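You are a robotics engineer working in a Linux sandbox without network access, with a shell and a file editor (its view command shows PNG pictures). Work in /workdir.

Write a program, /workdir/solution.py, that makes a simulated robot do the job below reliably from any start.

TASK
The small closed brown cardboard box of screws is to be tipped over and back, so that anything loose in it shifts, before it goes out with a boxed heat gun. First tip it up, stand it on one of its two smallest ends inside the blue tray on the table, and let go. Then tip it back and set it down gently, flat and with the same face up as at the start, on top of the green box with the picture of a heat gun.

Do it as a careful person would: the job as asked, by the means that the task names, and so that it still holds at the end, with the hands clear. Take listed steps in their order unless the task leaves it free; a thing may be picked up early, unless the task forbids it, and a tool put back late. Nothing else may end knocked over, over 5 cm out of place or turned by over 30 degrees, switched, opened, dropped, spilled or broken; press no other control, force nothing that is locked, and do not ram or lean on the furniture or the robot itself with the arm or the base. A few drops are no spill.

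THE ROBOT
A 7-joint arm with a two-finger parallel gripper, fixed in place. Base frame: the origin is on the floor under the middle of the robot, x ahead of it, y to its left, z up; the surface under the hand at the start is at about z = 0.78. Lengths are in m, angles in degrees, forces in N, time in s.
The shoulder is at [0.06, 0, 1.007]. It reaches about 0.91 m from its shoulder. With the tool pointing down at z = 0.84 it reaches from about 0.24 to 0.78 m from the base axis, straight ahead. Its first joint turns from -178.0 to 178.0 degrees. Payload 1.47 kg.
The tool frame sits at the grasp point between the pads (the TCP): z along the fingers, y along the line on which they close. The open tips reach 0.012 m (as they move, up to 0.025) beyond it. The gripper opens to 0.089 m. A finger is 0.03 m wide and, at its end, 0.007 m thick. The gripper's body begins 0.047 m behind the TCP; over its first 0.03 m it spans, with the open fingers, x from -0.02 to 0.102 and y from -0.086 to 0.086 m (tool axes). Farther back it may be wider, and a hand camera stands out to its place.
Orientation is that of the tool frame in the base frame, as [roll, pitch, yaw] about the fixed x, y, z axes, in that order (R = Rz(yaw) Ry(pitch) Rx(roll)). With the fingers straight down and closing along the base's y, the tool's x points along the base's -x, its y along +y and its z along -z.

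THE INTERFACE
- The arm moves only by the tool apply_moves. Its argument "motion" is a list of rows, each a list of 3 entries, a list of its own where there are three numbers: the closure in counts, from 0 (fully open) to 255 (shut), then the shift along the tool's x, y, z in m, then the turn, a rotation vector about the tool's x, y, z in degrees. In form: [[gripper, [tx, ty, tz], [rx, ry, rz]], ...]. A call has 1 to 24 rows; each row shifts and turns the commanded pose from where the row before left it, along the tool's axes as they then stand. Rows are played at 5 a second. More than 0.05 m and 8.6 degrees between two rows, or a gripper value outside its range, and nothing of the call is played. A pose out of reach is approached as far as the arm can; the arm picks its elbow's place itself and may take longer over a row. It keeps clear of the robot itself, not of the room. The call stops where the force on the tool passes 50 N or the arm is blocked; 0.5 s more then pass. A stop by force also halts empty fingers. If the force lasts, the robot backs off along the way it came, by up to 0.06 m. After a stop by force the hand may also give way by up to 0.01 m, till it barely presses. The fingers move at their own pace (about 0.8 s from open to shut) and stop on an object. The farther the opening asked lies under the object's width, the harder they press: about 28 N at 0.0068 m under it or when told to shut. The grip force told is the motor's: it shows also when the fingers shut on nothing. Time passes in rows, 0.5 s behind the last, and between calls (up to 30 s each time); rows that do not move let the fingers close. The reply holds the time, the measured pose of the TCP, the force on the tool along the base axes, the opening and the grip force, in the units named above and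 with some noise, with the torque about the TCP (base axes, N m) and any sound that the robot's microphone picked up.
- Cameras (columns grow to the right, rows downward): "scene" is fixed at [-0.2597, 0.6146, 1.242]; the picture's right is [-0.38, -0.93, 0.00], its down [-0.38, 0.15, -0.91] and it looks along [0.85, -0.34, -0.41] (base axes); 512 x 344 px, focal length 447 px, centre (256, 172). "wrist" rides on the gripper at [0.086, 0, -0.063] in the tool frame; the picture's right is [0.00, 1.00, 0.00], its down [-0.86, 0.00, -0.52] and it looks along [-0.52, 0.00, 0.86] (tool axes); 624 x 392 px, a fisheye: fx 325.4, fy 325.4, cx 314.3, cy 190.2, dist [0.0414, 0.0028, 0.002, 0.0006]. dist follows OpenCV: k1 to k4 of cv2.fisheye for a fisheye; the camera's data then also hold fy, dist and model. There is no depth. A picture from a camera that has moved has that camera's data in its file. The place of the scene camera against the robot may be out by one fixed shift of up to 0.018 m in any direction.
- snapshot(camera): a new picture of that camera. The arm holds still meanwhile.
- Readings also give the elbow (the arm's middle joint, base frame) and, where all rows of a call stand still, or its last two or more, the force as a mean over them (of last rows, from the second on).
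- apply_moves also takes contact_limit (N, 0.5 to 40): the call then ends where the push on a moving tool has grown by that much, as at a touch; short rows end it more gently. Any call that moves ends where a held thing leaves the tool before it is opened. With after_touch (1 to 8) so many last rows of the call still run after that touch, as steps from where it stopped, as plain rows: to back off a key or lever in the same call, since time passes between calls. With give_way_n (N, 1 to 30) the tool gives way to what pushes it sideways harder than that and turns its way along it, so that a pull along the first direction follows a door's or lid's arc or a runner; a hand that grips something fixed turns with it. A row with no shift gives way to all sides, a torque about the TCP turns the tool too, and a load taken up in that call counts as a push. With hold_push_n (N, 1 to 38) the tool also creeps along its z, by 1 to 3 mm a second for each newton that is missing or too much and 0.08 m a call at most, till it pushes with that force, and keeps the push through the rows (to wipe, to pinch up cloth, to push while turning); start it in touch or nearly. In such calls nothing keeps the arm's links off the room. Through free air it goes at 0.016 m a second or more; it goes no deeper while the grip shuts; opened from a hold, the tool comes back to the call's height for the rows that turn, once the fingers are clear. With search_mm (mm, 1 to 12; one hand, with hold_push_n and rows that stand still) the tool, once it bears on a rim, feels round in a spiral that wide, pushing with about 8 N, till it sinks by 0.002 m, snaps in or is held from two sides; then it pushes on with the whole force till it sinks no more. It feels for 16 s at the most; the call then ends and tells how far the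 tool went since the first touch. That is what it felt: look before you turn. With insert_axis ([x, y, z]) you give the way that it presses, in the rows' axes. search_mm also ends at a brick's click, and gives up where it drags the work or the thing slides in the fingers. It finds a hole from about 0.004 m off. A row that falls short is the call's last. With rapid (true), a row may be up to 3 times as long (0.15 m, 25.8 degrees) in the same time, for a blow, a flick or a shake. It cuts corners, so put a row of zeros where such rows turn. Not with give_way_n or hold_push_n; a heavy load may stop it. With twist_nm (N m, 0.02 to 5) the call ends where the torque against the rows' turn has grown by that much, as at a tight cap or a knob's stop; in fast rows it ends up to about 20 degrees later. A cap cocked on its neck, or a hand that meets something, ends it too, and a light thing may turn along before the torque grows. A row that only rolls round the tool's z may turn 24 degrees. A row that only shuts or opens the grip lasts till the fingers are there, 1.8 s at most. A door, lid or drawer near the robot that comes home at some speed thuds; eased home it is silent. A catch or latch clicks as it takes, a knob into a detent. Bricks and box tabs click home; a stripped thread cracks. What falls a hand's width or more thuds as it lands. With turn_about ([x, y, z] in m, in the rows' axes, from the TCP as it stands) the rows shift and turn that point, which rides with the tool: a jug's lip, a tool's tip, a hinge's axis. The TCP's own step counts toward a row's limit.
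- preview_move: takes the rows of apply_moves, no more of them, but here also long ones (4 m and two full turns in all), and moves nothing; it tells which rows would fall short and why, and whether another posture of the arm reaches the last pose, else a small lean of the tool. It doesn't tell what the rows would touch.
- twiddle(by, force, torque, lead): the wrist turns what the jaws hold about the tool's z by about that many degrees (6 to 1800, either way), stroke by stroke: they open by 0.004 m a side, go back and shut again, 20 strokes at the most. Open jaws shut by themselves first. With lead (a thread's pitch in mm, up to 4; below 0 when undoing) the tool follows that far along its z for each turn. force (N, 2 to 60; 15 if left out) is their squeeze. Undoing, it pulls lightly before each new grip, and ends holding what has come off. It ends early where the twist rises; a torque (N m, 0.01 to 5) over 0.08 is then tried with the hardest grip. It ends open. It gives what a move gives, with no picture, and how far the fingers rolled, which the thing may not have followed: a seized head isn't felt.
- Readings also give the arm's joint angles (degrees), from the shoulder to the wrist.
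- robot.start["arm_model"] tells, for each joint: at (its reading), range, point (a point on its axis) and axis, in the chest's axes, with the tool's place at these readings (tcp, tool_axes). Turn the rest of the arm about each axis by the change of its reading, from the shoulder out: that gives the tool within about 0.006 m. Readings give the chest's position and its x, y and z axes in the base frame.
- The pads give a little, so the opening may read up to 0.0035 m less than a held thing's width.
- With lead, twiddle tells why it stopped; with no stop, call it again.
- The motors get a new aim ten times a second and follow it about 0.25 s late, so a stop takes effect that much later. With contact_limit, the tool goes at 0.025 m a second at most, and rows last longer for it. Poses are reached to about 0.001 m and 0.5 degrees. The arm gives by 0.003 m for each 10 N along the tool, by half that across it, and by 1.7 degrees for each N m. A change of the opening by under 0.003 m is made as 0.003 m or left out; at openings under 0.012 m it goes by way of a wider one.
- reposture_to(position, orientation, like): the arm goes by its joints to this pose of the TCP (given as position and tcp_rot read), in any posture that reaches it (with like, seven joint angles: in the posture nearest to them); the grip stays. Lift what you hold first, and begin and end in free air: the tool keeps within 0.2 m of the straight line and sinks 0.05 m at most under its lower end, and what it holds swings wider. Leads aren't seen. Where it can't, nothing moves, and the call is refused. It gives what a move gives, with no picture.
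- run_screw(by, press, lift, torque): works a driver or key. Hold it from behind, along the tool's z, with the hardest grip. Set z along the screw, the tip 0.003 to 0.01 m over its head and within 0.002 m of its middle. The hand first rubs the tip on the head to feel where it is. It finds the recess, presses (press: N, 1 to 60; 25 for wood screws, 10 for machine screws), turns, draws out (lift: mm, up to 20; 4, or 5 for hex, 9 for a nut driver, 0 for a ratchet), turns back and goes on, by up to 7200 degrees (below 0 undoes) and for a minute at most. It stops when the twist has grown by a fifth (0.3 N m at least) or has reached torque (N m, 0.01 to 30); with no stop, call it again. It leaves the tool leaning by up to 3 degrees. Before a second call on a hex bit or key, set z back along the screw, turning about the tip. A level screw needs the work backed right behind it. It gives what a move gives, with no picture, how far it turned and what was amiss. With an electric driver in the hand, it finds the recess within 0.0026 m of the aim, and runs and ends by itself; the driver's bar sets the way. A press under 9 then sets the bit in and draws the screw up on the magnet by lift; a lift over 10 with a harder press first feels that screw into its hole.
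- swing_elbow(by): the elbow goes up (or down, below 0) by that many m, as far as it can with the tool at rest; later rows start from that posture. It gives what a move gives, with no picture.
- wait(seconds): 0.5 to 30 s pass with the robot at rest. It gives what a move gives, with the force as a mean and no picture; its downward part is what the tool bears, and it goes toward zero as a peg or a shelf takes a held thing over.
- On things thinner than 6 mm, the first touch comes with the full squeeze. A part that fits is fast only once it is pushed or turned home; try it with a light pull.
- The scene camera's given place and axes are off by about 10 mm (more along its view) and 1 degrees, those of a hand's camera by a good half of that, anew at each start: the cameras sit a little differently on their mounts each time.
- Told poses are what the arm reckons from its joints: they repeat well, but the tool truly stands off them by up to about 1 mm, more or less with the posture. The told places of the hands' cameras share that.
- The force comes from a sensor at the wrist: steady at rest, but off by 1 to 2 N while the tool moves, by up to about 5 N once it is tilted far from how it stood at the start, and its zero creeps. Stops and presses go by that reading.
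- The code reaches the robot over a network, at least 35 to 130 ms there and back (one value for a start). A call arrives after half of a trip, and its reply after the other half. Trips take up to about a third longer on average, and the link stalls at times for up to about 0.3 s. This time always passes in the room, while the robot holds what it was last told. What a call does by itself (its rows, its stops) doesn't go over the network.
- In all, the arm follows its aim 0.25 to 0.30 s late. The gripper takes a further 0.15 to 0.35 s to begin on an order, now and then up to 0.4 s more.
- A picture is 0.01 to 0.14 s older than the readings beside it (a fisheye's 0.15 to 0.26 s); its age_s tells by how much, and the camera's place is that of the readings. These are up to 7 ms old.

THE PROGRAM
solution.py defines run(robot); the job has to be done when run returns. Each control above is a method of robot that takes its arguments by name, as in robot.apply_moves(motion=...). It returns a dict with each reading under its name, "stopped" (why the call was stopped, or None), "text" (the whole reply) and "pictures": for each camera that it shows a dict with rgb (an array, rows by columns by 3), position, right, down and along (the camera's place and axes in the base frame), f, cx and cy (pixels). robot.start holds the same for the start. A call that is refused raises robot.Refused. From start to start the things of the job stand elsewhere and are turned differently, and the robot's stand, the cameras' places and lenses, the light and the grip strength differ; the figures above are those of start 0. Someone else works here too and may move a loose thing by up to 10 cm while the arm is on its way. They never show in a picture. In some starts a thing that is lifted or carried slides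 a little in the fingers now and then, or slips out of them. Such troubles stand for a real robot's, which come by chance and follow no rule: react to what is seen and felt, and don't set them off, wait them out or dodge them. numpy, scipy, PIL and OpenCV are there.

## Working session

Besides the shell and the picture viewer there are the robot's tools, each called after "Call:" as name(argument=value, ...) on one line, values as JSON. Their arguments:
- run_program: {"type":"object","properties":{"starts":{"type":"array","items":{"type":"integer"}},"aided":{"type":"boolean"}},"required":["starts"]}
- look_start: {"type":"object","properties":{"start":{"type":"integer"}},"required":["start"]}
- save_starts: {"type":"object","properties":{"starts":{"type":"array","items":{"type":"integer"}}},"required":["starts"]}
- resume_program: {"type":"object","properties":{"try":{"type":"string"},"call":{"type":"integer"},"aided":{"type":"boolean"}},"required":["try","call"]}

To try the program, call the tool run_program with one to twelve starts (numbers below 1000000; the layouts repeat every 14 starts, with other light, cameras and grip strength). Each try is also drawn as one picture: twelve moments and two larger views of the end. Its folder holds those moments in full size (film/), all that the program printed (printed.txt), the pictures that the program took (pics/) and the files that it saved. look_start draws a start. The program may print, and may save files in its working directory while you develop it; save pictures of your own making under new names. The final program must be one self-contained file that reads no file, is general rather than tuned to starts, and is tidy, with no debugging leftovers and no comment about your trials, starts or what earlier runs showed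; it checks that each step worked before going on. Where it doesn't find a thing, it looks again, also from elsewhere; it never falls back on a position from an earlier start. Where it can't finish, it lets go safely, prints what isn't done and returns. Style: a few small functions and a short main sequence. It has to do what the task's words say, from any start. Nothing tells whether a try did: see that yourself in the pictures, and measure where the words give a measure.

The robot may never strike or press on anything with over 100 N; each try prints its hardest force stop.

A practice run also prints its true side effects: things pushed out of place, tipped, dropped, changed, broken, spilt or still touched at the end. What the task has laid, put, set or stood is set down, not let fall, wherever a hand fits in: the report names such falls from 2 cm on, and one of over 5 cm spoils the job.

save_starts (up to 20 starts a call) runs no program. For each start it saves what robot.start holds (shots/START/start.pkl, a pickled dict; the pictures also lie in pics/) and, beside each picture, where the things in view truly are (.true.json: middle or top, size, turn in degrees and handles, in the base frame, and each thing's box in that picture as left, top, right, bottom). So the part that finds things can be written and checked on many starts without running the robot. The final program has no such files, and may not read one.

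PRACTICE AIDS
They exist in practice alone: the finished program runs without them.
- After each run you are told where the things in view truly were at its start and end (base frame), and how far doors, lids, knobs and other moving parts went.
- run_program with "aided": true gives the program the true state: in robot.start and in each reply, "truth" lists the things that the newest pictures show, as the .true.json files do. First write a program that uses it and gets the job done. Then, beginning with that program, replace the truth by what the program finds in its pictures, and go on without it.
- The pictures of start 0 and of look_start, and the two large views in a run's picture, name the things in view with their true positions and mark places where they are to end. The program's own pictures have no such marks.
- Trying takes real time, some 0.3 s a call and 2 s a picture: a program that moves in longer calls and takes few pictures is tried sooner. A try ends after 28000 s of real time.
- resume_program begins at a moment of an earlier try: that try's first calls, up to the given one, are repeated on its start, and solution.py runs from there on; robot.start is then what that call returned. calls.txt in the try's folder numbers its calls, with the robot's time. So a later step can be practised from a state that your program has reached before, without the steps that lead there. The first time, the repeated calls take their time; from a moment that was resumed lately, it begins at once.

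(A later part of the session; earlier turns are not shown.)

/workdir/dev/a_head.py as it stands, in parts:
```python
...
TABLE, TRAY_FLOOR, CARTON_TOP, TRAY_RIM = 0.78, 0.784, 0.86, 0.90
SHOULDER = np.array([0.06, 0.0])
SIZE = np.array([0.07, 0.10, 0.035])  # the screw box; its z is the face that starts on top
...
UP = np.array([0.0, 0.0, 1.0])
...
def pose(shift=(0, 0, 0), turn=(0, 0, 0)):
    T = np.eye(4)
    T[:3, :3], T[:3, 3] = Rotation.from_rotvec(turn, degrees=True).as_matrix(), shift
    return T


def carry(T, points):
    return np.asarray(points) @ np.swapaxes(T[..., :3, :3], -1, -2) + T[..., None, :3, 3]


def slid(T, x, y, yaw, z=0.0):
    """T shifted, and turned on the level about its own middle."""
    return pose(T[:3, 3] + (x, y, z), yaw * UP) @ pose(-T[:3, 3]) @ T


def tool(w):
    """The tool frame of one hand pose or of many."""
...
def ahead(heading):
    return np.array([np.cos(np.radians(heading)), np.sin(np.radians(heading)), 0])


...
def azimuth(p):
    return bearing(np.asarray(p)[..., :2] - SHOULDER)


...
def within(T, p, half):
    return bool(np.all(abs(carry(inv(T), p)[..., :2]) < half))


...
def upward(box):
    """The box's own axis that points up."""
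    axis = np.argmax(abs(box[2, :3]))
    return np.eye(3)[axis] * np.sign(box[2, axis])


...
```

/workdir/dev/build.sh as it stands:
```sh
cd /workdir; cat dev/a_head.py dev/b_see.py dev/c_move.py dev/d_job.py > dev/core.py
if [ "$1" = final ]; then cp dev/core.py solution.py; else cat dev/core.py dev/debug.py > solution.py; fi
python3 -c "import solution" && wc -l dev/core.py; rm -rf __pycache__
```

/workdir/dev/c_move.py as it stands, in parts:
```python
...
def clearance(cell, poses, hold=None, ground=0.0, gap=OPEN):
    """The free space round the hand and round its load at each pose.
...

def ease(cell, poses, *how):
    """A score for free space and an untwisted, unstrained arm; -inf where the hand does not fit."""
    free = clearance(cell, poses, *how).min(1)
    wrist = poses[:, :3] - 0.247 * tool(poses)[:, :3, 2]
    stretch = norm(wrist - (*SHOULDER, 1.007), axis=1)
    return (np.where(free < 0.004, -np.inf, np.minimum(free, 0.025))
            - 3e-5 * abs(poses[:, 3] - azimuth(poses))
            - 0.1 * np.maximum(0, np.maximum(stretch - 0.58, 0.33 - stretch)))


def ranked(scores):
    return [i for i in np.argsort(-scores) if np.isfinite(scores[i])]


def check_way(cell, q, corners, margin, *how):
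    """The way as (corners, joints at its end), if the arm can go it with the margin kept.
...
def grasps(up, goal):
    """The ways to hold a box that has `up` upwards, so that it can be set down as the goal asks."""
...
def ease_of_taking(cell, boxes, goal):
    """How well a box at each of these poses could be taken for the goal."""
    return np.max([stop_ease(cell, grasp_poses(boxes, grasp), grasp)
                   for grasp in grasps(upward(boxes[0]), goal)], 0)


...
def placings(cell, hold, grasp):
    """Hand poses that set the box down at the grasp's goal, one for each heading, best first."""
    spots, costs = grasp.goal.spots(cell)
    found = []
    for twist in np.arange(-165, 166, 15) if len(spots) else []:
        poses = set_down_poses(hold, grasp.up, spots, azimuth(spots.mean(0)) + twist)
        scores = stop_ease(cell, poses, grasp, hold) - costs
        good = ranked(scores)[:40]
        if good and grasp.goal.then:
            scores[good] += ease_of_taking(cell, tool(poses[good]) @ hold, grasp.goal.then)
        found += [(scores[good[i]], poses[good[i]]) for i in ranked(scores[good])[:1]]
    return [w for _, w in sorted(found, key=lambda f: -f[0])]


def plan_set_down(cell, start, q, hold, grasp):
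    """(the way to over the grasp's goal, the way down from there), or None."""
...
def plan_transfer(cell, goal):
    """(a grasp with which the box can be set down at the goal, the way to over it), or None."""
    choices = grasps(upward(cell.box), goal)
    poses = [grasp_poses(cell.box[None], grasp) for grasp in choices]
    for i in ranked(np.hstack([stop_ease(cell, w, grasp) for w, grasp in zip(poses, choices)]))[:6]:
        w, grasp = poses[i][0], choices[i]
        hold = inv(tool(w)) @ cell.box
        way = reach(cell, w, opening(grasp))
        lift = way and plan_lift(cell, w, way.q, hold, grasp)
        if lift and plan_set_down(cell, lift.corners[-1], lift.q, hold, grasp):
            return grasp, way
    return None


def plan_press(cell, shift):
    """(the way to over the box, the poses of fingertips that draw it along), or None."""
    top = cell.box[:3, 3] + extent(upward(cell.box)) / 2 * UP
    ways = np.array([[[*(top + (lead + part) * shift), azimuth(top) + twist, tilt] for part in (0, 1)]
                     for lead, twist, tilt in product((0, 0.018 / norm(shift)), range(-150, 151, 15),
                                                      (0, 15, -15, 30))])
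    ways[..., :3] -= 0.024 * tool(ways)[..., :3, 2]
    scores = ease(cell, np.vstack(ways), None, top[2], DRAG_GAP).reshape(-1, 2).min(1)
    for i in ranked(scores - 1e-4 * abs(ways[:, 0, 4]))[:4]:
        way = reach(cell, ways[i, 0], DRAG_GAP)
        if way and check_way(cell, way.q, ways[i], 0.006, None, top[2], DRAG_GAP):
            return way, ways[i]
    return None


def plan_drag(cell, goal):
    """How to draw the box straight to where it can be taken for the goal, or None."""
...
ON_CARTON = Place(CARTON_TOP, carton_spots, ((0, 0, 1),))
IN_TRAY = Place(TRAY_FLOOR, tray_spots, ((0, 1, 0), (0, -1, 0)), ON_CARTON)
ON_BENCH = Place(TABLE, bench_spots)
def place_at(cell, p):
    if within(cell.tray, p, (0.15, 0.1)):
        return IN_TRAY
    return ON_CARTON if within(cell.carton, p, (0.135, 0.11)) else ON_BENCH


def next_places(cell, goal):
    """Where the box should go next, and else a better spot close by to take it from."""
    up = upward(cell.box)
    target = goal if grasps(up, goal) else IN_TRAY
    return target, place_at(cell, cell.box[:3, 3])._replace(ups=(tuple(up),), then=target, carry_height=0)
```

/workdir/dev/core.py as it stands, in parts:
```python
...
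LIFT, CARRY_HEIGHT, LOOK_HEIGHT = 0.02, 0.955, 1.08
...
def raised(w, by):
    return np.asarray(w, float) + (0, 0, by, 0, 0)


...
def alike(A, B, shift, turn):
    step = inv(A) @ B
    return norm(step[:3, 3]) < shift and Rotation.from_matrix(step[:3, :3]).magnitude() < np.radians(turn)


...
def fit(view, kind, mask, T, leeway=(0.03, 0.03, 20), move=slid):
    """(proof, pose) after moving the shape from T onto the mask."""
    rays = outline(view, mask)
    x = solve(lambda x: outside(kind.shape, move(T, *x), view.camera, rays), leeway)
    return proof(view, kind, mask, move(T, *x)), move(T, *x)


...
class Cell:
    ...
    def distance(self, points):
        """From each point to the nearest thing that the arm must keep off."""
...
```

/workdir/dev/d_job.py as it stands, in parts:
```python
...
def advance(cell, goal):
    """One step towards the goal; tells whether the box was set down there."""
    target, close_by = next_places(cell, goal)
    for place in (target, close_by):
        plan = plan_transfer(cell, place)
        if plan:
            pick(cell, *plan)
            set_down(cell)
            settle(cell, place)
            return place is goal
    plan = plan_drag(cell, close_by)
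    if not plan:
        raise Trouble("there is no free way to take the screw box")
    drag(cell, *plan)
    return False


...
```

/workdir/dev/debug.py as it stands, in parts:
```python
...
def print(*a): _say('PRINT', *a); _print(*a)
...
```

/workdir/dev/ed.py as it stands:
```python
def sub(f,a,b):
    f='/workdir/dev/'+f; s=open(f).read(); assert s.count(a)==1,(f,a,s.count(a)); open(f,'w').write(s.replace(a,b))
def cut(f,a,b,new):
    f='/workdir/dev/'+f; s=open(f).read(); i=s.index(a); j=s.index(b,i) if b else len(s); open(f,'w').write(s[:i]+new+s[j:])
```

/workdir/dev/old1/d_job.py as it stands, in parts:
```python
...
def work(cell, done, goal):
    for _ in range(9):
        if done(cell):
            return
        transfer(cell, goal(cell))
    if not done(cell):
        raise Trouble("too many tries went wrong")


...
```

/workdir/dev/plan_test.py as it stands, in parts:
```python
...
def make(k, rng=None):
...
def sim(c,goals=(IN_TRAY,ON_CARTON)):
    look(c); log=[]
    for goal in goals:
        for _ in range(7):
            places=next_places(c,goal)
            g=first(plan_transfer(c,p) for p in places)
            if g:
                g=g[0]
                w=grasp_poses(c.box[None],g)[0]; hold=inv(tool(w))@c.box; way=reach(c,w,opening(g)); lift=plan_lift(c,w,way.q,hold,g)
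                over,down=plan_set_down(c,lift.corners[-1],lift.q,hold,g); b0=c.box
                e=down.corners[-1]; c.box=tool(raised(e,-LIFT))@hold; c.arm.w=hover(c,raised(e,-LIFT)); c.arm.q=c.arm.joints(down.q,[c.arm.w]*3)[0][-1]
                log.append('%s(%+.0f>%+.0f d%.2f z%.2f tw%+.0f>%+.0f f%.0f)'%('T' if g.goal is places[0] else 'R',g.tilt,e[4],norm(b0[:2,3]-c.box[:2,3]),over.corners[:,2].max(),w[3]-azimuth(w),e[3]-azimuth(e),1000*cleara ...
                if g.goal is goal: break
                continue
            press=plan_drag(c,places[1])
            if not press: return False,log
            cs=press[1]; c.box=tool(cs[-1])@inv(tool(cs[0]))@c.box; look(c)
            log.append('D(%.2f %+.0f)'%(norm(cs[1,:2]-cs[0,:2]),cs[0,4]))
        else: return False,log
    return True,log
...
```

```bash
cd /workdir/dev; python3 - <<'E'
from ed import *
cut('c_move.py','def ease(','def ranked','''def ease(cell, poses, *how):
    """A score for free space and an untwisted, unstrained arm; -inf where the hand does not fit."""
    free = clearance(cell, poses, *how).min(1)
    twist, tilt = poses[:, 3] - azimuth(poses), poses[:, 4]
    wrist = poses[:, :3] - 0.247 * tool(poses)[:, :3, 2] - (*SHOULDER, 1.007)
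    stretch = norm(wrist, axis=1)
    forearm = np.degrees(np.arctan2(norm(wrist[:, :2], axis=1), 0.3 - wrist[:, 2])) - 13
    outwards, sideways, _ = tilt * ahead(twist)
    bend = np.hypot(np.maximum(0, forearm - outwards), sideways)
    return (np.where(free < 0.004, -np.inf, np.minimum(free, 0.025))
            - 3e-5 * abs(twist) - 5e-4 * np.maximum(0, 25 - bend)
            - 0.1 * np.maximum(0, np.maximum(stretch - 0.58, 0.33 - stretch)))


''')
sub('a_head.py',"np.sin(np.radians(heading)), 0])","np.sin(np.radians(heading)), 0 * heading])")
E
cat > rand_test.py <<'E'
from plan_test import *
mode=sys.argv[1]; rng=np.random.default_rng(int(sys.argv[2])); N=int(sys.argv[3]); bad=0; from collections import Counter; C=Counter()
RESTS=[((0,0,0),0.035),((180,0,0),0.035),((0,90,0),0.07),((90,0,0),0.1)]
def case(mode,seed):
    rng=np.random.default_rng(seed); k=seed%14; c=make(k); goals=(IN_TRAY,ON_CARTON)
    while True:
        if mode=='mover':
            B=slid(c.box0 if hasattr(c,'box0') else c.box,*(rng.uniform(0.03,0.1)*ahead(rng.uniform(0,360))[:2]),rng.uniform(-30,30)); g=TABLE
        else:
            turn,h=RESTS[rng.choice(4,p=[.4,.25,.25,.1])]
            p={'tray':carry(c.tray,[rng.uniform(-.13,.13),rng.uniform(-.08,.08),0])[0],'bench':carry(c.tray,[rng.uniform(-.3,.3),rng.uniform(-.3,.3),0])[0],'carton':carry(c.carton,[rng.uniform(-.125,.125),rng.uniform(-.1,.1),0])[0]}[mode]
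            g={'tray':TRAY_FLOOR,'bench':TABLE,'carton':CARTON_TOP}[mode]
            B=pose((p[0],p[1],g+h/2),rng.uniform(0,360)*UP)@pose(turn=turn)
            if rng.random()<.5 or mode=='carton': goals=(ON_CARTON,)
        pts=carry(B,np.array(list(product(np.linspace(-.5,.5,5),repeat=3)))*SIZE); pts[:,2]=np.maximum(pts[:,2],g+0.012)
        if c.distance(pts).min()>0.001 and place_at(c,B[:3,3]).height==g and within(c.bench[0],B[:3,3],(0.17,2)): break
    c.box=B; return c,goals
if __name__=='__main__':
  for seed in range(int(sys.argv[2]),int(sys.argv[2])+N):
    c,goals=case(mode,seed); B=c.box.copy(); t=time.time(); ok,log=sim(c,goals); key=''.join(l[0] for l in log)+('' if ok else '!'); C[key]+=1
    if not ok or len(log)>4: print(seed,ok,'up',upward(B),carry(inv(c.tray),B[:3,3])[0].round(2),len(goals),'%.0fs'%(time.time()-t),' '.join(log[:4]),flush=True)
  print(mode,dict(C))
E
sh build.sh; export OMP_NUM_THREADS=1; python3 plan_test.py; python3 rand_test.py mover 0 56
```

```text
1045 dev/core.py
0 True 1.1s T(+38>-53 d0.30 z0.95 tw+86>+31 f25) T(-38>+53 d0.30 z0.95 tw+31>+31 f20)
1 True 3.7s R(+8>+7 d0.10 z0.82 tw+36>-27 f25) T(+52>-38 d0.32 z0.95 tw-28>-91 f25) T(-38>+52 d0.40 z0.95 tw-91>-47 f19)
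2 True 1.2s T(+52>-38 d0.28 z0.95 tw-60>-107 f25) T(-38>+52 d0.31 z0.95 tw-107>-77 f20)
3 True 0.6s T(+30>-60 d0.21 z0.95 tw-106>-65 f25) T(-38>+52 d0.35 z0.95 tw-65>-31 f18)
4 True 1.1s T(+52>-38 d0.19 z0.95 tw-31>-48 f18) T(-30>+60 d0.33 z0.95 tw-48>-49 f22)
5 True 0.9s T(-30>+60 d0.24 z0.95 tw+15>+71 f22) T(-38>+52 d0.43 z0.95 tw-109>-31 f14)
6 True 3.8s R(+0>+0 d0.10 z0.82 tw+50>+29 f17) T(+52>-38 d0.37 z0.95 tw+31>+96 f25) T(-30>+60 d0.24 z0.95 tw+96>+79 f22)
7 True 4.3s R(-8>-7 d0.06 z0.82 tw+48>-29 f25) T(+52>-38 d0.21 z0.95 tw-30>-138 f25) T(-30>+60 d0.37 z0.95 tw-138>-78 f18)
8 True 1.1s T(+52>-38 d0.31 z0.95 tw-64>-46 f25) T(-30>+60 d0.32 z0.95 tw-46>-105 f22)
9 True 0.9s T(+45>-45 d0.26 z0.95 tw-119>-81 f25) T(-30>+60 d0.40 z0.95 tw-81>-45 f14)
10 True 1.2s T(+52>-38 d0.28 z0.95 tw-79>-33 f25) T(-38>+53 d0.37 z0.95 tw-33>-31 f18)
11 True 4.0s R(+0>+0 d0.05 z0.82 tw+50>-44 f25) T(+52>-38 d0.27 z0.95 tw-46>-75 f25) T(-38>+52 d0.34 z0.95 tw-75>-46 f20)
12 True 3.9s R(-15>-15 d0.08 z0.83 tw+73>+151 f25) T(+52>-37 d0.29 z0.95 tw-30>-59 f25) T(-30>+60 d0.31 z0.95 tw-59>-32 f21)
13 True 1.1s T(+52>-38 d0.21 z0.95 tw-54>-61 f25) T(-30>+60 d0.31 z0.95 tw-61>-47 f22)
43 False up [0. 0. 1.] [-0.29 -0.07 -0.04] 2 0s 
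mover {'TT': 38, 'DRTT': 2, 'RTT': 14, '!': 1, 'DTT': 1}
```

```bash
cd /workdir/dev; export OMP_NUM_THREADS=1; timeout 560 python3 rand_test.py tray 0 70
```

```text
6 False up [-0. -0. -1.] [-0.04 -0.02 -0.04] 2 11s R(+0>-0 d0.03 z0.83 tw-37>+59 f5) R(+15>+15 d0.02 z0.83 tw+59>+16 f7) R(+22>+23 d0.00 z0.83 tw+16>+16 f17) R(+22>+22 d0.00 z0.83 tw+16>+16 f17)
7 False up [-0. -0. -1.] [-0.05 -0.04 -0.04] 2 11s D(0.04 +15) R(+15>+15 d0.03 z0.83 tw+19>+42 f8) R(+30>+30 d0.00 z0.83 tw+42>+42 f22) R(+30>+30 d0.00 z0.83 tw+42>+42 f22)
9 False up [-1. -0. -0.] [-0.06  0.02 -0.02] 1 20s R(+22>+23 d0.10 z0.85 tw+20>-71 f7) R(+22>+23 d0.00 z0.85 tw-71>-71 f20) R(+22>+23 d0.00 z0.85 tw-71>-71 f20) R(+22>+23 d0.00 z0.85 tw-71>-71 f20)
18 False up [-0. -0. -1.] [ 0.04 -0.06 -0.04] 1 13s R(-22>-23 d0.05 z1.01 tw-110>-48 f11) R(+30>+30 d0.00 z0.83 tw+132>+132 f21) R(+30>+30 d0.00 z0.83 tw+132>+132 f21) R(+30>+30 d0.00 z0.83 tw+132>+132 f21)
20 False up [-0. -0. -1.] [ 0.04 -0.04 -0.04] 1 11s R(-8>-7 d0.06 z0.83 tw-38>-121 f7) R(+15>+15 d0.02 z0.83 tw+59>+16 f7) R(+22>+22 d0.00 z0.83 tw+16>+16 f17) R(+22>+22 d0.00 z0.83 tw+16>+16 f17)
22 False up [-0. -0. -1.] [ 0.08  0.01 -0.04] 1 12s D(0.08 +15) R(-15>-15 d0.04 z0.83 tw-1>-46 f13) R(+30>+30 d0.00 z0.83 tw+134>+134 f21) R(+30>+30 d0.00 z0.83 tw+134>+134 f21)
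23 True up [-0. -0. -1.] [-0.02 -0.02 -0.04] 2 6s R(+30>+30 d0.07 z0.83 tw-112>-71 f17) T(+45>-45 d0.06 z0.95 tw-73>-75 f6) R(+8>+7 d0.02 z0.88 tw-76>-105 f18) R(+8>+8 d0.02 z0.88 tw-15>-13 f34)
34 False up [-0. -0. -1.] [-0.09 -0.   -0.04] 1 10s D(0.04 +30) R(+30>+30 d0.07 z0.83 tw-13>+16 f5) R(+22>+22 d0.00 z0.83 tw+16>+16 f17) R(+22>+22 d0.00 z0.83 tw+16>+16 f17)
42 False up [-1. -0. -0.] [-0.02  0.06 -0.02] 1 15s D(0.06 +0) R(+8>+7 d0.02 z0.85 tw-28>-15 f23) R(+8>+7 d0.00 z0.85 tw-15>-15 f22) R(+8>+7 d0.00 z0.85 tw-15>-15 f22)
46 False up [-1. -0. -0.] [ 0.1  -0.   -0.02] 1 17s D(0.06 +0) R(+8>+7 d0.07 z0.85 tw+54>-1 f16) R(+8>+8 d0.00 z0.85 tw-1>-1 f15) R(+8>+8 d0.00 z0.85 tw-1>-1 f15)
52 False up [-0. -0. -1.] [ 0.02  0.   -0.04] 1 10s R(+15>+15 d0.02 z0.83 tw-117>-132 f16) R(+30>+30 d0.00 z0.83 tw-132>-132 f19) R(+30>+30 d0.00 z0.83 tw-132>-132 f19) R(-30>-30 d0.00 z0.83 tw+48>+48 f19)
55 False up [-0. -0. -1.] [-0.04  0.02 -0.04] 1 13s D(0.04 +30) R(-22>-23 d0.04 z0.83 tw+77>+122 f18) R(+30>+30 d0.00 z0.83 tw-58>-58 f21) R(+30>+30 d0.00 z0.83 tw-58>-58 f21)
62 False up [-1. -0. -0.] [ 0.04  0.06 -0.02] 1 10s D(0.06 +15) R(+8>+7 d0.06 z0.85 tw+55>+59 f19) T(+30>-60 d0.04 z0.95 tw+61>-92 f14) R(+0>-0 d0.05 z0.88 tw-3>-30 f9)
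67 True up [-0. -0. -1.] [-0.1   0.   -0.04] 1 4s D(0.08 +15) R(-22>-23 d0.09 z1.01 tw-37>+106 f13) T(+30>-60 d0.08 z0.95 tw-77>+67 f7) R(+8>+8 d0.09 z0.88 tw+68>+147 f18)
68 False up [-0. -0. -1.] [ 0.01 -0.   -0.04] 1 14s R(+8>+8 d0.04 z0.83 tw-128>-130 f18) R(+22>+23 d0.01 z0.83 tw-130>-129 f18) R(+22>+22 d0.00 z0.83 tw-129>-129 f18) R(+22>+22 d0.00 z0.83 tw-129>-129 f18)
tray {'RT': 7, 'T': 16, 'DTT': 1, 'RTT': 9, 'TT': 6, 'RTRT': 2, 'RRRRRRR!': 6, 'DRRRRRR!': 6, 'DRTT': 10, 'RTRRT': 1, 'DT': 2, 'DRT': 1, 'DRTRRRR!': 1, 'DRTRT': 1, 'DTRT': 1}
```

```bash
cd /workdir/dev; python3 - <<'E'
from ed import *
sub('c_move.py','''            scores[good] += ease_of_taking(cell, tool(poses[good]) @ hold, grasp.goal.then)
''','''            next_time = ease_of_taking(cell, tool(poses[good]) @ hold, grasp.goal.then)
            scores[good] += np.maximum(next_time, -0.05) if grasp.goal is IN_TRAY else next_time
''')
E
sh build.sh; export OMP_NUM_THREADS=1; cat > /tmp/r.py <<'E'
import sys; sys.path.insert(0,'/workdir/dev'); mode=sys.argv[1]; seeds=list(map(int,sys.argv[2:])); sys.argv=['',mode,'0','0']
from rand_test import *
for seed in seeds:
    c,goals=case(mode,seed); B=c.box.copy(); ok,log=sim(c,goals); print(seed,ok,upward(B),len(goals),' '.join(log[:5]),flush=True)
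E
python3 /tmp/r.py tray 6 7 9 18 20 22 34 42 46 52 55 62 68
```

```text
1046 dev/core.py
6 True [-0. -0. -1.] 2 R(+0>-0 d0.03 z0.83 tw-37>+59 f5) T(+38>-52 d0.03 z0.95 tw+61>-91 f4) R(+8>+7 d0.08 z0.88 tw-2>+6 f22) T(-30>+60 d0.25 z0.95 tw+95>+79 f22)
7 True [-0. -0. -1.] 2 D(0.04 +15) R(+15>+15 d0.03 z0.83 tw+19>+42 f8) T(+30>-60 d0.06 z0.95 tw+45>-33 f7) R(+15>+15 d0.08 z0.88 tw+56>-41 f25) T(-38>+53 d0.31 z0.95 tw+48>+47 f18)
9 True [-1. -0. -0.] 1 R(+22>+23 d0.10 z0.85 tw+20>-71 f7) T(+45>-45 d0.12 z0.95 tw-73>-81 f19) R(+8>+7 d0.02 z0.88 tw-82>+24 f33) T(-30>+60 d0.38 z0.95 tw-65>-45 f16)
18 True [-0. -0. -1.] 1 T(+30>-60 d0.05 z0.95 tw+73>-49 f4) R(+8>+8 d0.08 z0.88 tw+40>-58 f16) T(-30>+60 d0.31 z0.95 tw+31>+32 f18)
20 True [-0. -0. -1.] 1 R(-8>-7 d0.06 z0.83 tw-38>-121 f7) T(+38>-53 d0.03 z0.95 tw+61>-91 f4) R(+8>+7 d0.08 z0.88 tw-2>+6 f22) T(-30>+60 d0.25 z0.95 tw+95>+79 f22)
22 True [-0. -0. -1.] 1 D(0.08 +15) R(-15>-15 d0.04 z0.83 tw-1>-46 f13) T(-30>+60 d0.06 z0.95 tw-44>-45 f7) R(+15>+15 d0.05 z0.88 tw+46>+45 f29) T(-30>+60 d0.31 z0.95 tw-44>-105 f22)
34 False [-0. -0. -1.] 1 D(0.04 +30) R(+30>+30 d0.07 z0.83 tw-13>+16 f5) R(+22>+22 d0.00 z0.83 tw+16>+16 f17) R(+22>+22 d0.00 z0.83 tw+16>+16 f17) R(+22>+22 d0.00 z0.83 tw+16>+16 f17)
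42 False [-1. -0. -0.] 1 D(0.06 +0) R(+8>+7 d0.02 z0.85 tw-28>-15 f23) R(+8>+7 d0.00 z0.85 tw-15>-15 f22) R(+8>+7 d0.00 z0.85 tw-15>-15 f22) R(+8>+7 d0.00 z0.85 tw-15>-15 f22)
46 False [-1. -0. -0.] 1 D(0.06 +0) R(+8>+7 d0.07 z0.85 tw+54>-1 f16) R(+8>+8 d0.00 z0.85 tw-1>-1 f15) R(+8>+8 d0.00 z0.85 tw-1>-1 f15) R(+8>+8 d0.00 z0.85 tw-1>-1 f15)
52 True [-0. -0. -1.] 1 R(+15>+15 d0.02 z0.83 tw-117>-132 f16) T(-30>+60 d0.07 z0.95 tw+45>+42 f7) R(+0>+0 d0.03 z0.88 tw-49>-124 f26) T(-38>+52 d0.37 z0.95 tw-33>-47 f18)
55 True [-0. -0. -1.] 1 D(0.04 +30) R(-22>-23 d0.04 z0.83 tw+77>+122 f18) T(+30>-60 d0.06 z0.95 tw-61>-64 f7) R(+15>+15 d0.06 z0.88 tw+25>+32 f29) T(-30>+60 d0.27 z0.95 tw+121>+33 f22)
62 False [-1. -0. -0.] 1 D(0.06 +15) R(+8>+7 d0.06 z0.85 tw+55>+59 f19) T(+30>-60 d0.04 z0.95 tw+61>-92 f14) R(+0>-0 d0.05 z0.88 tw-3>-30 f9) R(+0>+0 d0.00 z0.88 tw-30>-30 f26)
68 True [-0. -0. -1.] 1 R(+8>+8 d0.04 z0.83 tw-128>-130 f18) T(-30>+60 d0.08 z0.95 tw+47>+88 f7) R(+8>+7 d0.06 z0.88 tw-3>-42 f28) T(-30>+60 d0.31 z0.95 tw+47>+95 f20)
```

```bash
cd /workdir/dev; python3 - <<'E'
from ed import *
sub('c_move.py','''        if lift and plan_set_down(cell, lift.corners[-1], lift.q, hold, grasp):
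            return grasp, way
''','''        plan = lift and plan_set_down(cell, lift.corners[-1], lift.q, hold, grasp)
        if plan:
            in_vain = alike(tool(raised(plan[1].corners[-1], -LIFT)) @ hold, cell.box, 0.025, 20)
            return None if in_vain and goal not in (IN_TRAY, ON_CARTON) else (grasp, way)
''')
cut('c_move.py','def next_places',None,'''def next_places(cell, goal):
    """Where the box should go next; else, to take it better from there, close by or the bench."""
    up = upward(cell.box)
    target = goal if grasps(up, goal) else IN_TRAY
    close_by = place_at(cell, cell.box[:3, 3])._replace(ups=(tuple(up),), then=target, carry_height=0)
    return target, close_by, ON_BENCH._replace(ups=close_by.ups, then=target)

''')
sub('c_move.py',"(0, 15, -15, 30))])","range(-30, 46, 15))])")
sub('c_move.py',"range(-150, 151, 15),\n","range(-165, 166, 15),\n")
sub('d_job.py','''    target, close_by = next_places(cell, goal)
    for place in (target, close_by):''','''    places = next_places(cell, goal)
    for place in places:''')
sub('d_job.py',"plan_drag(cell, close_by)","plan_drag(cell, places[1])")
sub('plan_test.py',"'T' if g.goal is places[0] else 'R'","'T' if g.goal is places[0] else 'R' if g.goal is places[1] else 'B'")
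sub('plan_test.py',"range(7)","range(9)")
E
sh build.sh; export OMP_NUM_THREADS=1; python3 /tmp/r.py tray 34 42 46 62;  python3 /tmp/r.py mover 43; timeout 500 python3 rand_test.py bench 0 42
```

```text
1049 dev/core.py
34 True [-0. -0. -1.] 1 D(0.04 +30) R(+30>+30 d0.07 z0.83 tw-13>+16 f5) B(+22>+22 d0.27 z0.95 tw+16>-28 f17) T(+52>-38 d0.24 z0.95 tw-29>-91 f25) R(+8>+7 d0.08 z0.88 tw-2>+6 f22)
42 True [-1. -0. -0.] 1 D(0.06 +0) B(+8>+7 d0.26 z1.01 tw-28>-27 f23) T(+52>-38 d0.21 z1.01 tw-28>-49 f27) T(+45>-45 d0.34 z0.95 tw+41>+132 f9)
46 True [-1. -0. -0.] 1 D(0.06 +0) R(+8>+7 d0.07 z0.85 tw+54>-1 f16) B(+8>+8 d0.23 z1.01 tw-1>-25 f15) T(+60>-30 d0.19 z1.01 tw-26>-49 f27) T(-38>+52 d0.37 z0.95 tw-139>-32 f15)
62 True [-1. -0. -0.] 1 D(0.06 +15) R(+8>+7 d0.06 z0.85 tw+55>+59 f19) T(+30>-60 d0.04 z0.95 tw+61>-92 f14) R(+0>-0 d0.05 z0.88 tw-3>-30 f9) B(+0>+0 d0.19 z1.01 tw-30>+82 f26)
43 False [0. 0. 1.] 2 
8 False up [0. 0. 1.] [ 0.06 -0.17 -0.04] 1 0s 
10 False up [0. 1. 0.] [-0.21  0.01 -0.01] 1 0s 
15 False up [0. 0. 1.] [-0.05  0.29 -0.04] 1 0s 
20 True up [-1. -0. -0.] [-0.21 -0.02 -0.02] 1 7s D(0.08 +15) R(+15>+15 d0.14 z0.85 tw+33>+29 f21) T(+52>-37 d0.38 z1.01 tw+30>+96 f27) R(+15>+15 d0.03 z0.88 tw-83>+5 f29)
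22 False up [0. 0. 1.] [-0.1   0.17 -0.04] 1 0s 
25 False up [0. 0. 1.] [-0.09  0.17 -0.04] 1 111s D(0.08 +15) D(0.02 +15) D(0.02 +15) D(0.02 +15)
26 False up [0. 0. 1.] [ 0.25  0.14 -0.04] 2 0s 
36 False up [0. 0. 1.] [-0.06  0.11 -0.04] 1 0s 
38 False up [0. 0. 1.] [-0.23  0.22 -0.04] 1 0s 
39 False up [0. 0. 1.] [-0.08  0.19 -0.04] 1 91s D(0.02 +15) D(0.02 +15) D(0.02 +15) D(0.04 +15)
41 False up [-1. -0. -0.] [ 0.05  0.17 -0.02] 1 0s 
bench {'TT': 8, 'DT': 1, 'T': 10, 'TRT': 4, 'TRBT': 1, '!': 8, 'DTRT': 1, 'RTRT': 2, 'TRRT': 1, 'DRTRT': 1, 'DTT': 2, 'DDDDDDDDD!': 2, 'RT': 1}
```

```bash
cd /workdir; ls; ls dev; wc -l dev/*.py; cat dev/build.sh
```

```text
dev
pics
runs
shots
solution.py
start0
a_head.py
b_see.py
bench.pkl
build.sh
c_move.py
carton_test.py
col.py
col2.py
core.py
d_job.py
debug.py
ed.py
face.py
face2.py
geo.py
hold_test.py
hold_test2.py
ik_test.py
kin.py
list.py
o1.txt
old1
old2
ov.py
plan_test.py
rand_test.py
sheet.py
sheet2.py
sheet3.py
sheet_scene.png
sheet_wrist.png
t1.py
t2.py
t3.py
t4.py
tr.sh
tray_mask_test.py
truth.py
v.png
vis.py
why.py
zoom.py
   124 dev/a_head.py
   194 dev/b_see.py
   346 dev/c_move.py
    13 dev/carton_test.py
    18 dev/col.py
    25 dev/col2.py
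  1049 dev/core.py
   385 dev/d_job.py
    56 dev/debug.py
     4 dev/ed.py
    27 dev/face.py
    28 dev/face2.py
    31 dev/geo.py
    33 dev/hold_test.py
    25 dev/hold_test2.py
    21 dev/ik_test.py
    36 dev/kin.py
    12 dev/list.py
    17 dev/ov.py
    54 dev/plan_test.py
    22 dev/rand_test.py
    19 dev/sheet.py
    17 dev/sheet2.py
    27 dev/sheet3.py
    48 dev/t1.py
    60 dev/t2.py
    25 dev/t3.py
    15 dev/t4.py
    29 dev/tray_mask_test.py
    21 dev/truth.py
    49 dev/vis.py
    12 dev/why.py
    15 dev/zoom.py
  2857 total
cd /workdir; cat dev/a_head.py dev/b_see.py dev/c_move.py dev/d_job.py > dev/core.py
if [ "$1" = final ]; then cp dev/core.py solution.py; else cat dev/core.py dev/debug.py > solution.py; fi
python3 -c "import solution" && wc -l dev/core.py; rm -rf __pycache__
```

```bash
cd /workdir; cat dev/a_head.py dev/b_see.py
```

```text
"""Stand the screw box on end in the blue tray, then lay it flat on the heat gun box.

The hand takes the box aslant, so that a quarter turn about the jaws' axis tips it up or
back. Things are found by fitting their known shapes to their colours' outlines.
A hand pose is [x, y, z, heading, tilt]: the jaws close level, the hand camera lies towards
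the heading, and a positive tilt swings the fingers that way too.
"""
from collections import namedtuple
from contextlib import suppress
from itertools import product

import cv2
import numpy as np
from numpy.linalg import inv, norm
from scipy.optimize import least_squares
from scipy.spatial import cKDTree
from scipy.spatial.transform import Rotation

TABLE, TRAY_FLOOR, CARTON_TOP, TRAY_RIM = 0.78, 0.784, 0.86, 0.90
SHOULDER = np.array([0.06, 0.0])
SIZE = np.array([0.07, 0.10, 0.035])  # the screw box; its z is the face that starts on top
OPEN, SQUEEZE, DRAG_GAP = 0.089, 0.011, 0.03
LIFT, CARRY_HEIGHT, LOOK_HEIGHT = 0.02, 0.955, 1.08
UP = np.array([0.0, 0.0, 1.0])

# A shape is a list of blocks (middle, size); `proof` is how much of its outline must show.
Kind = namedtuple("Kind", "name colour shape proof")
BOX = Kind("screw box", "brown", [((0, 0, 0), SIZE)], 0.55)
TRAY = Kind("blue tray", "blue", [((0, 0, 0), (0.299, 0.199, 0.12)),
                                  ((0, 0, 0.055), (0.31, 0.21, 0.008))], 0.55)
CARTON = Kind("heat gun box", "green", [((0, 0, 0), (0.27, 0.22, 0.08))], 0.55)
TRAY_SOLID = ([((s * 0.1495, 0, 0), (0.011, 0.21, 0.12)) for s in (-1, 1)]
              + [((0, s * 0.0995, 0), (0.31, 0.011, 0.12)) for s in (-1, 1)]
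              + [((0, 0, -0.058), (0.3, 0.2, 0.004))])
# The heat gun box's lid in mm: surroundings, green field, lettering, the gun and its handle.
LID = [(-1, [(-150, -110), (150, -110), (150, 125), (-150, 125)]),
       (1, [(-133, -48), (133, 2), (133, 108), (-133, 108)]),
       (0, [(-122, 73), (-24, 73), (-24, 100), (-122, 100)]),
       (-1, [(-79, 14), (20, 14), (92, 26), (92, 42), (20, 51), (-79, 51)]),
       (-1, [(-53, 12), (-24, 12), (-43, -54), (-72, -54)])]
LID_STEP, PIXEL = 0.005, 1 / 325  # metres, radians


class Trouble(Exception):
    """A step did not go as planned."""


# ---------------------------------------------------------------- geometry

def pose(shift=(0, 0, 0), turn=(0, 0, 0)):
    T = np.eye(4)
    T[:3, :3], T[:3, 3] = Rotation.from_rotvec(turn, degrees=True).as_matrix(), shift
    return T


def carry(T, points):
    return np.asarray(points) @ np.swapaxes(T[..., :3, :3], -1, -2) + T[..., None, :3, 3]


def slid(T, x, y, yaw, z=0.0):
    """T shifted, and turned on the level about its own middle."""
    return pose(T[:3, 3] + (x, y, z), yaw * UP) @ pose(-T[:3, 3]) @ T


def tool(w):
    """The tool frame of one hand pose or of many."""
    w = np.asarray(w, float)
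    h, t = np.radians(w[..., 3]), np.radians(w[..., 4])
    T = np.zeros(w.shape[:-1] + (4, 4))
    T[..., :3, 0] = np.stack([np.cos(h) * np.cos(t), np.sin(h) * np.cos(t), np.sin(t)], -1)
    T[..., :3, 1] = np.stack([np.sin(h), -np.cos(h), 0 * h], -1)
    T[..., :3, 2] = np.stack([np.cos(h) * np.sin(t), np.sin(h) * np.sin(t), -np.cos(t)], -1)
    T[..., :3, 3], T[..., 3, 3] = w[..., :3], 1
    return T


def raised(w, by):
    return np.asarray(w, float) + (0, 0, by, 0, 0)


def ahead(heading):
    return np.array([np.cos(np.radians(heading)), np.sin(np.radians(heading)), 0 * heading])


def bearing(v):
    return np.degrees(np.arctan2(v[..., 1], v[..., 0]))


def azimuth(p):
    return bearing(np.asarray(p)[..., :2] - SHOULDER)


def wrap(angle):
    return (angle + 180) % 360 - 180


def between(corners, shift=0.03, turn=7.0):
    """Hand poses in small steps along the corners, the first corner left out."""
    steps = []
    for a, b in zip(corners, corners[1:]):
        n = int(np.ceil(max(norm((b - a)[:3]) / shift, norm((b - a)[3:]) / turn)))
        steps += list(np.linspace(a, b, n + 1)[1:])
    return np.array(steps or corners[-1:])


def within(T, p, half):
    return bool(np.all(abs(carry(inv(T), p)[..., :2]) < half))


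def alike(A, B, shift, turn):
    step = inv(A) @ B
    return norm(step[:3, 3]) < shift and Rotation.from_matrix(step[:3, :3]).magnitude() < np.radians(turn)


def upward(box):
    """The box's own axis that points up."""
    axis = np.argmax(abs(box[2, :3]))
    return np.eye(3)[axis] * np.sign(box[2, axis])


def extent(axis):
    return np.abs(axis) @ SIZE


# ---------------------------------------------------------------- seeing

class View:
    """One picture, with its camera's frame and the ray of each pixel."""

    def __init__(self, picture, mount=np.eye(4), white=None):
        self.rgb = cv2.GaussianBlur(picture["rgb"].astype(np.float32), (0, 0), 0.8) + 4
        self.white = bench_colour(self.rgb) if white is None else white
        self.told = np.eye(4)
        self.told[:3] = np.transpose([picture[k] for k in ("right", "down", "along", "position")])
        self.camera = self.told @ mount
        self.centre = np.array([picture["cx"], picture["cy"]])
        self.focus = np.array([picture["f"], picture.get("fy", picture["f"])])
        self.angles = np.linspace(0, 1.4, 400)
        self.radii = np.tan(self.angles)
        if "dist" in picture:
            self.radii = self.angles * np.polyval([*picture["dist"][::-1], 1], self.angles ** 2)
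        xy = (np.dstack(np.indices(self.rgb.shape[:2])[::-1]) - self.centre) / self.focus
        radius = norm(xy, axis=2, keepdims=True) + 1e-9
        angle = np.interp(radius, self.radii, self.angles)
        self.rays = np.dstack([xy / radius * np.sin(angle), np.cos(angle)])
        self.clear = np.zeros(self.rgb.shape[:2], bool)  # the pixels that the hand leaves free
        self.clear[3:-3, 3:-3] = True
        self.on_tray = np.zeros_like(self.clear)  # where the tray is the background

    def beside(self, shape, T, pixels=5):
        return outside(shape, T, self.camera, self.rays) > pixels

    def mask(self, colour):
        r, g, b = np.moveaxis(self.rgb / self.white, -1, 0)
        red, blue = np.log(r / g), np.log(b / g)
        tests = {"blue": (blue > 0.3, blue - red > 0.4, b - g > 0.08),
                 "brown": (red > 0.1, blue < -0.17, red > -0.3 * blue, red < -1.3 * blue, r > 0.2),
                 "green": (red < -0.22, blue < -0.1, g > 0.5),
                 "grey": (abs(red) < 0.1, abs(blue) < 0.12, g > 0.5),
                 "black": (r < 0.4, g < 0.4, b < 0.4, blue < 0.2, red > -0.2)}[colour]
        found = np.all(tests, 0)
        if colour == "brown":  # the tray's shade takes the colour out of cardboard
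            found |= self.on_tray & (blue - red < 0.25)
        return cv2.morphologyEx(np.uint8(found), cv2.MORPH_OPEN, np.ones((3, 3), np.uint8))

    def on_level(self, rays, z):
        """Where the rays come down to that height."""
        rays = rays @ self.camera[:3, :3].T
        far = (z - self.camera[2, 3]) / np.minimum(rays[..., 2:], -1e-3)
        return self.camera[:3, 3] + far * rays

    def sample(self, layer, points):
        """A layer of the picture's size, read where a grid of points shows; 0 out of sight."""
        p = carry(inv(self.camera), points)
        off = norm(p[..., :2], axis=-1, keepdims=True) + 1e-9
        radius = np.interp(np.arctan2(off, p[..., 2:]), self.angles, self.radii)
        pixels = self.centre + self.focus * radius * p[..., :2] / off
        return cv2.remap(np.float32(layer * self.clear), np.float32(pixels), None, cv2.INTER_LINEAR)


def bench_colour(rgb):
    pixels = rgb[::3, ::3].reshape(-1, 3)
    grey = pixels[(np.ptp(np.log(pixels), axis=1) < 0.35) & (pixels.max(1) < 250)]
    if len(grey) < 50:
        return np.full(3, 128.0)
    return np.median(grey[grey[:, 1] >= 0.75 * np.percentile(grey[:, 1], 92)], 0)


def level_grid(middle, z, half, step):
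    line = np.arange(-half, half + step / 2, step)
    x, y = np.meshgrid(middle[0] + line, middle[1] + line)
    return np.dstack([x, y, np.full_like(x, z)])


def outside(shape, T, camera, rays):
    """By how many pixels each ray passes outside the shape's silhouette."""
    local = inv(T) @ camera
    nearest = np.ones(rays.shape[:-1])
    for middle, size in shape:
        eye, half, planes = local[:3, 3] - middle, np.array(size) / 2, []
        for (i, j), a, b in product(((0, 1), (1, 2), (2, 0)), (-1, 1), (-1, 1)):
            if (a * eye[i] > half[i]) != (b * eye[j] > half[j]):
                n = np.zeros(3)
                n[i], n[j] = b * half[j] - eye[j], eye[i] - a * half[i]
                planes.append(rays @ (n @ local[:3, :3] * np.sign(n @ eye) / norm(n)))
        nearest = np.minimum(nearest, np.max(planes, 0) if planes else -1)
    return nearest / PIXEL + 0.5


def border(mask):
    return mask > cv2.erode(mask, np.ones((3, 3), np.uint8))


def outline(view, mask):
    rays = view.rays[border(mask) & view.clear]
    return rays[::len(rays) // 300 + 1]


def patches(view, kind, T, pixels):
    """The patches of the kind's colour that lie for a good part on or near its shape at T."""
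    count, labels = cv2.connectedComponents(view.mask(kind.colour))
    area = np.bincount(labels.ravel())
    hits = np.bincount(labels[~view.beside(kind.shape, T, pixels)], minlength=count)
    keep = (hits > 0.3 * area) & (area > 60) & (np.arange(count) > 0)
    return keep[labels].astype(np.uint8)


def solve(misfit, leeway, scales=(12, 4, 1.2)):
    """Robust least squares from coarse to fine, with a weak pull towards zero."""
    x = np.zeros(len(leeway))
    for scale in scales:
        x = least_squares(lambda x: np.r_[misfit(x * leeway), 0.5 * x], x, loss="cauchy",
                          f_scale=scale, max_nfev=15, ftol=1e-4).x
    return x * leeway


def proof(view, kind, mask, T):
    """The share of the shape's visible outline along which the colour ends."""
    miss = outside(kind.shape, T, view.camera, view.rays[::2, ::2])
    clear = view.clear[::2, ::2]
    edge, ring = (abs(miss) < 1) & clear, (miss > 4) & (miss < 12) & clear
    if edge.sum() < 30 or not ring.any():
        return 0.0
    far = cv2.distanceTransform((~border(mask)).astype(np.uint8), cv2.DIST_L2, 3)[::2, ::2]
    return np.mean(np.exp(-(far[edge] / 3.5) ** 2)) - mask[::2, ::2][ring].mean()


def best(fits):
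    return max(fits, key=lambda fit: fit[0], default=(0.0, None))


def fit(view, kind, mask, T, leeway=(0.03, 0.03, 20), move=slid):
    """(proof, pose) after moving the shape from T onto the mask."""
    rays = outline(view, mask)
    x = solve(lambda x: outside(kind.shape, move(T, *x), view.camera, rays), leeway)
    return proof(view, kind, mask, move(T, *x)), move(T, *x)


def detect(view, kind, rests):
    """The best (proof, pose) in the view; rests(view, ray) tells how a thing there may lie."""
    count, labels, stats, _ = cv2.connectedComponentsWithStats(view.mask(kind.colour))
    broadest, fits = np.prod(sorted(kind.shape[0][1])[1:]), []
    for k in [k for k in range(1, count) if stats[k, 4] > 80]:
        for T in rests(view, view.rays[labels == k].mean(0)):
            area = stats[k, 4] * (PIXEL * norm(T[:3, 3] - view.camera[:3, 3])) ** 2
            if 0.1 < area / broadest < 4:
                fits += [fit(view, kind, np.uint8(labels == k), slid(T, 0, 0, yaw))
                         for yaw in range(0, 180, 36)]
    return best(fits)


def lid_pattern(yaw):
    """Where the heat gun box's lid is green (+) and where it and its surroundings are not (-)."""
    pattern = np.zeros((81, 81), np.float32)
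    for value, corners in LID:
        points = carry(pose(turn=yaw * UP), np.c_[corners, np.zeros(len(corners))] / 1000)
        cv2.fillPoly(pattern, [np.int32(np.round(points[:, :2] / LID_STEP) + 40)], value)
    return np.float32(pattern / np.where(pattern > 0, (pattern > 0).sum(), (pattern < 0).sum()) / 2)


def detect_carton(view):
    """(proof, pose) of the heat gun box, known by the picture on its lid."""
    grid = level_grid(view.camera[:2, 3], CARTON_TOP, 0.6, LID_STEP)
    green, fits = view.sample(2.0 * view.mask("green") - 1, grid), []
    for yaw in range(0, 360, 4):
        _, score, _, (i, j) = cv2.minMaxLoc(cv2.matchTemplate(green, lid_pattern(yaw), cv2.TM_CCORR))
        fits.append((score, pose(grid[j + 40, i + 40] - 0.04 * UP, yaw * UP)))
    return best(fits)


def lid_agreement(view, carton):
    """From -1 to 1, how little the part of the lid that is in sight speaks against that pose."""
    grid = level_grid(carton[:3, 3], CARTON_TOP, 40 * LID_STEP, LID_STEP)
    votes = view.sample(2.0 * view.mask("green") - 1, grid) * lid_pattern(bearing(carton[:3, 0]))
    return (votes.sum() + 0.02) / (abs(votes).sum() + 0.02)


def calibrate(views, tray):
    """How the hand camera truly sits, and the tray's pose, from several views of the tray."""
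    seen = [(view.told, outline(view, patches(view, TRAY, tray, 30))) for view in views]
    x = solve(lambda x: np.concatenate([
        outside(TRAY.shape, slid(tray, *x[6:]), told @ pose(x[:3], x[3:6]), rays)
        for told, rays in seen]), [0.004] * 3 + [0.25] * 3 + [0.03, 0.03, 20], (25, 12, 4, 1.5))
    return pose(x[:3], x[3:6]), slid(tray, *x[6:])


def bench_frame(bare):
    """The bench as (frame, width), its x pointing away from the robot, from its bare points."""
    def profile(angle):
        return np.histogram(bare @ ahead(angle), 150, (0, 1.5))[0]
    middle = bearing(bare.mean(0))
    angle = max(middle + np.arange(-75.5, 76), key=lambda a: np.sum(
        np.diff(cv2.blur(np.float32(profile(a)), (1, 3)).ravel()) ** 2))
    counts = profile(angle)
    near, far = (np.flatnonzero(counts > 0.25 * counts.max())[[0, -1]] + (0, 1)) / 100
    return pose((near + far) / 2 * ahead(angle), angle * UP), far - near
```

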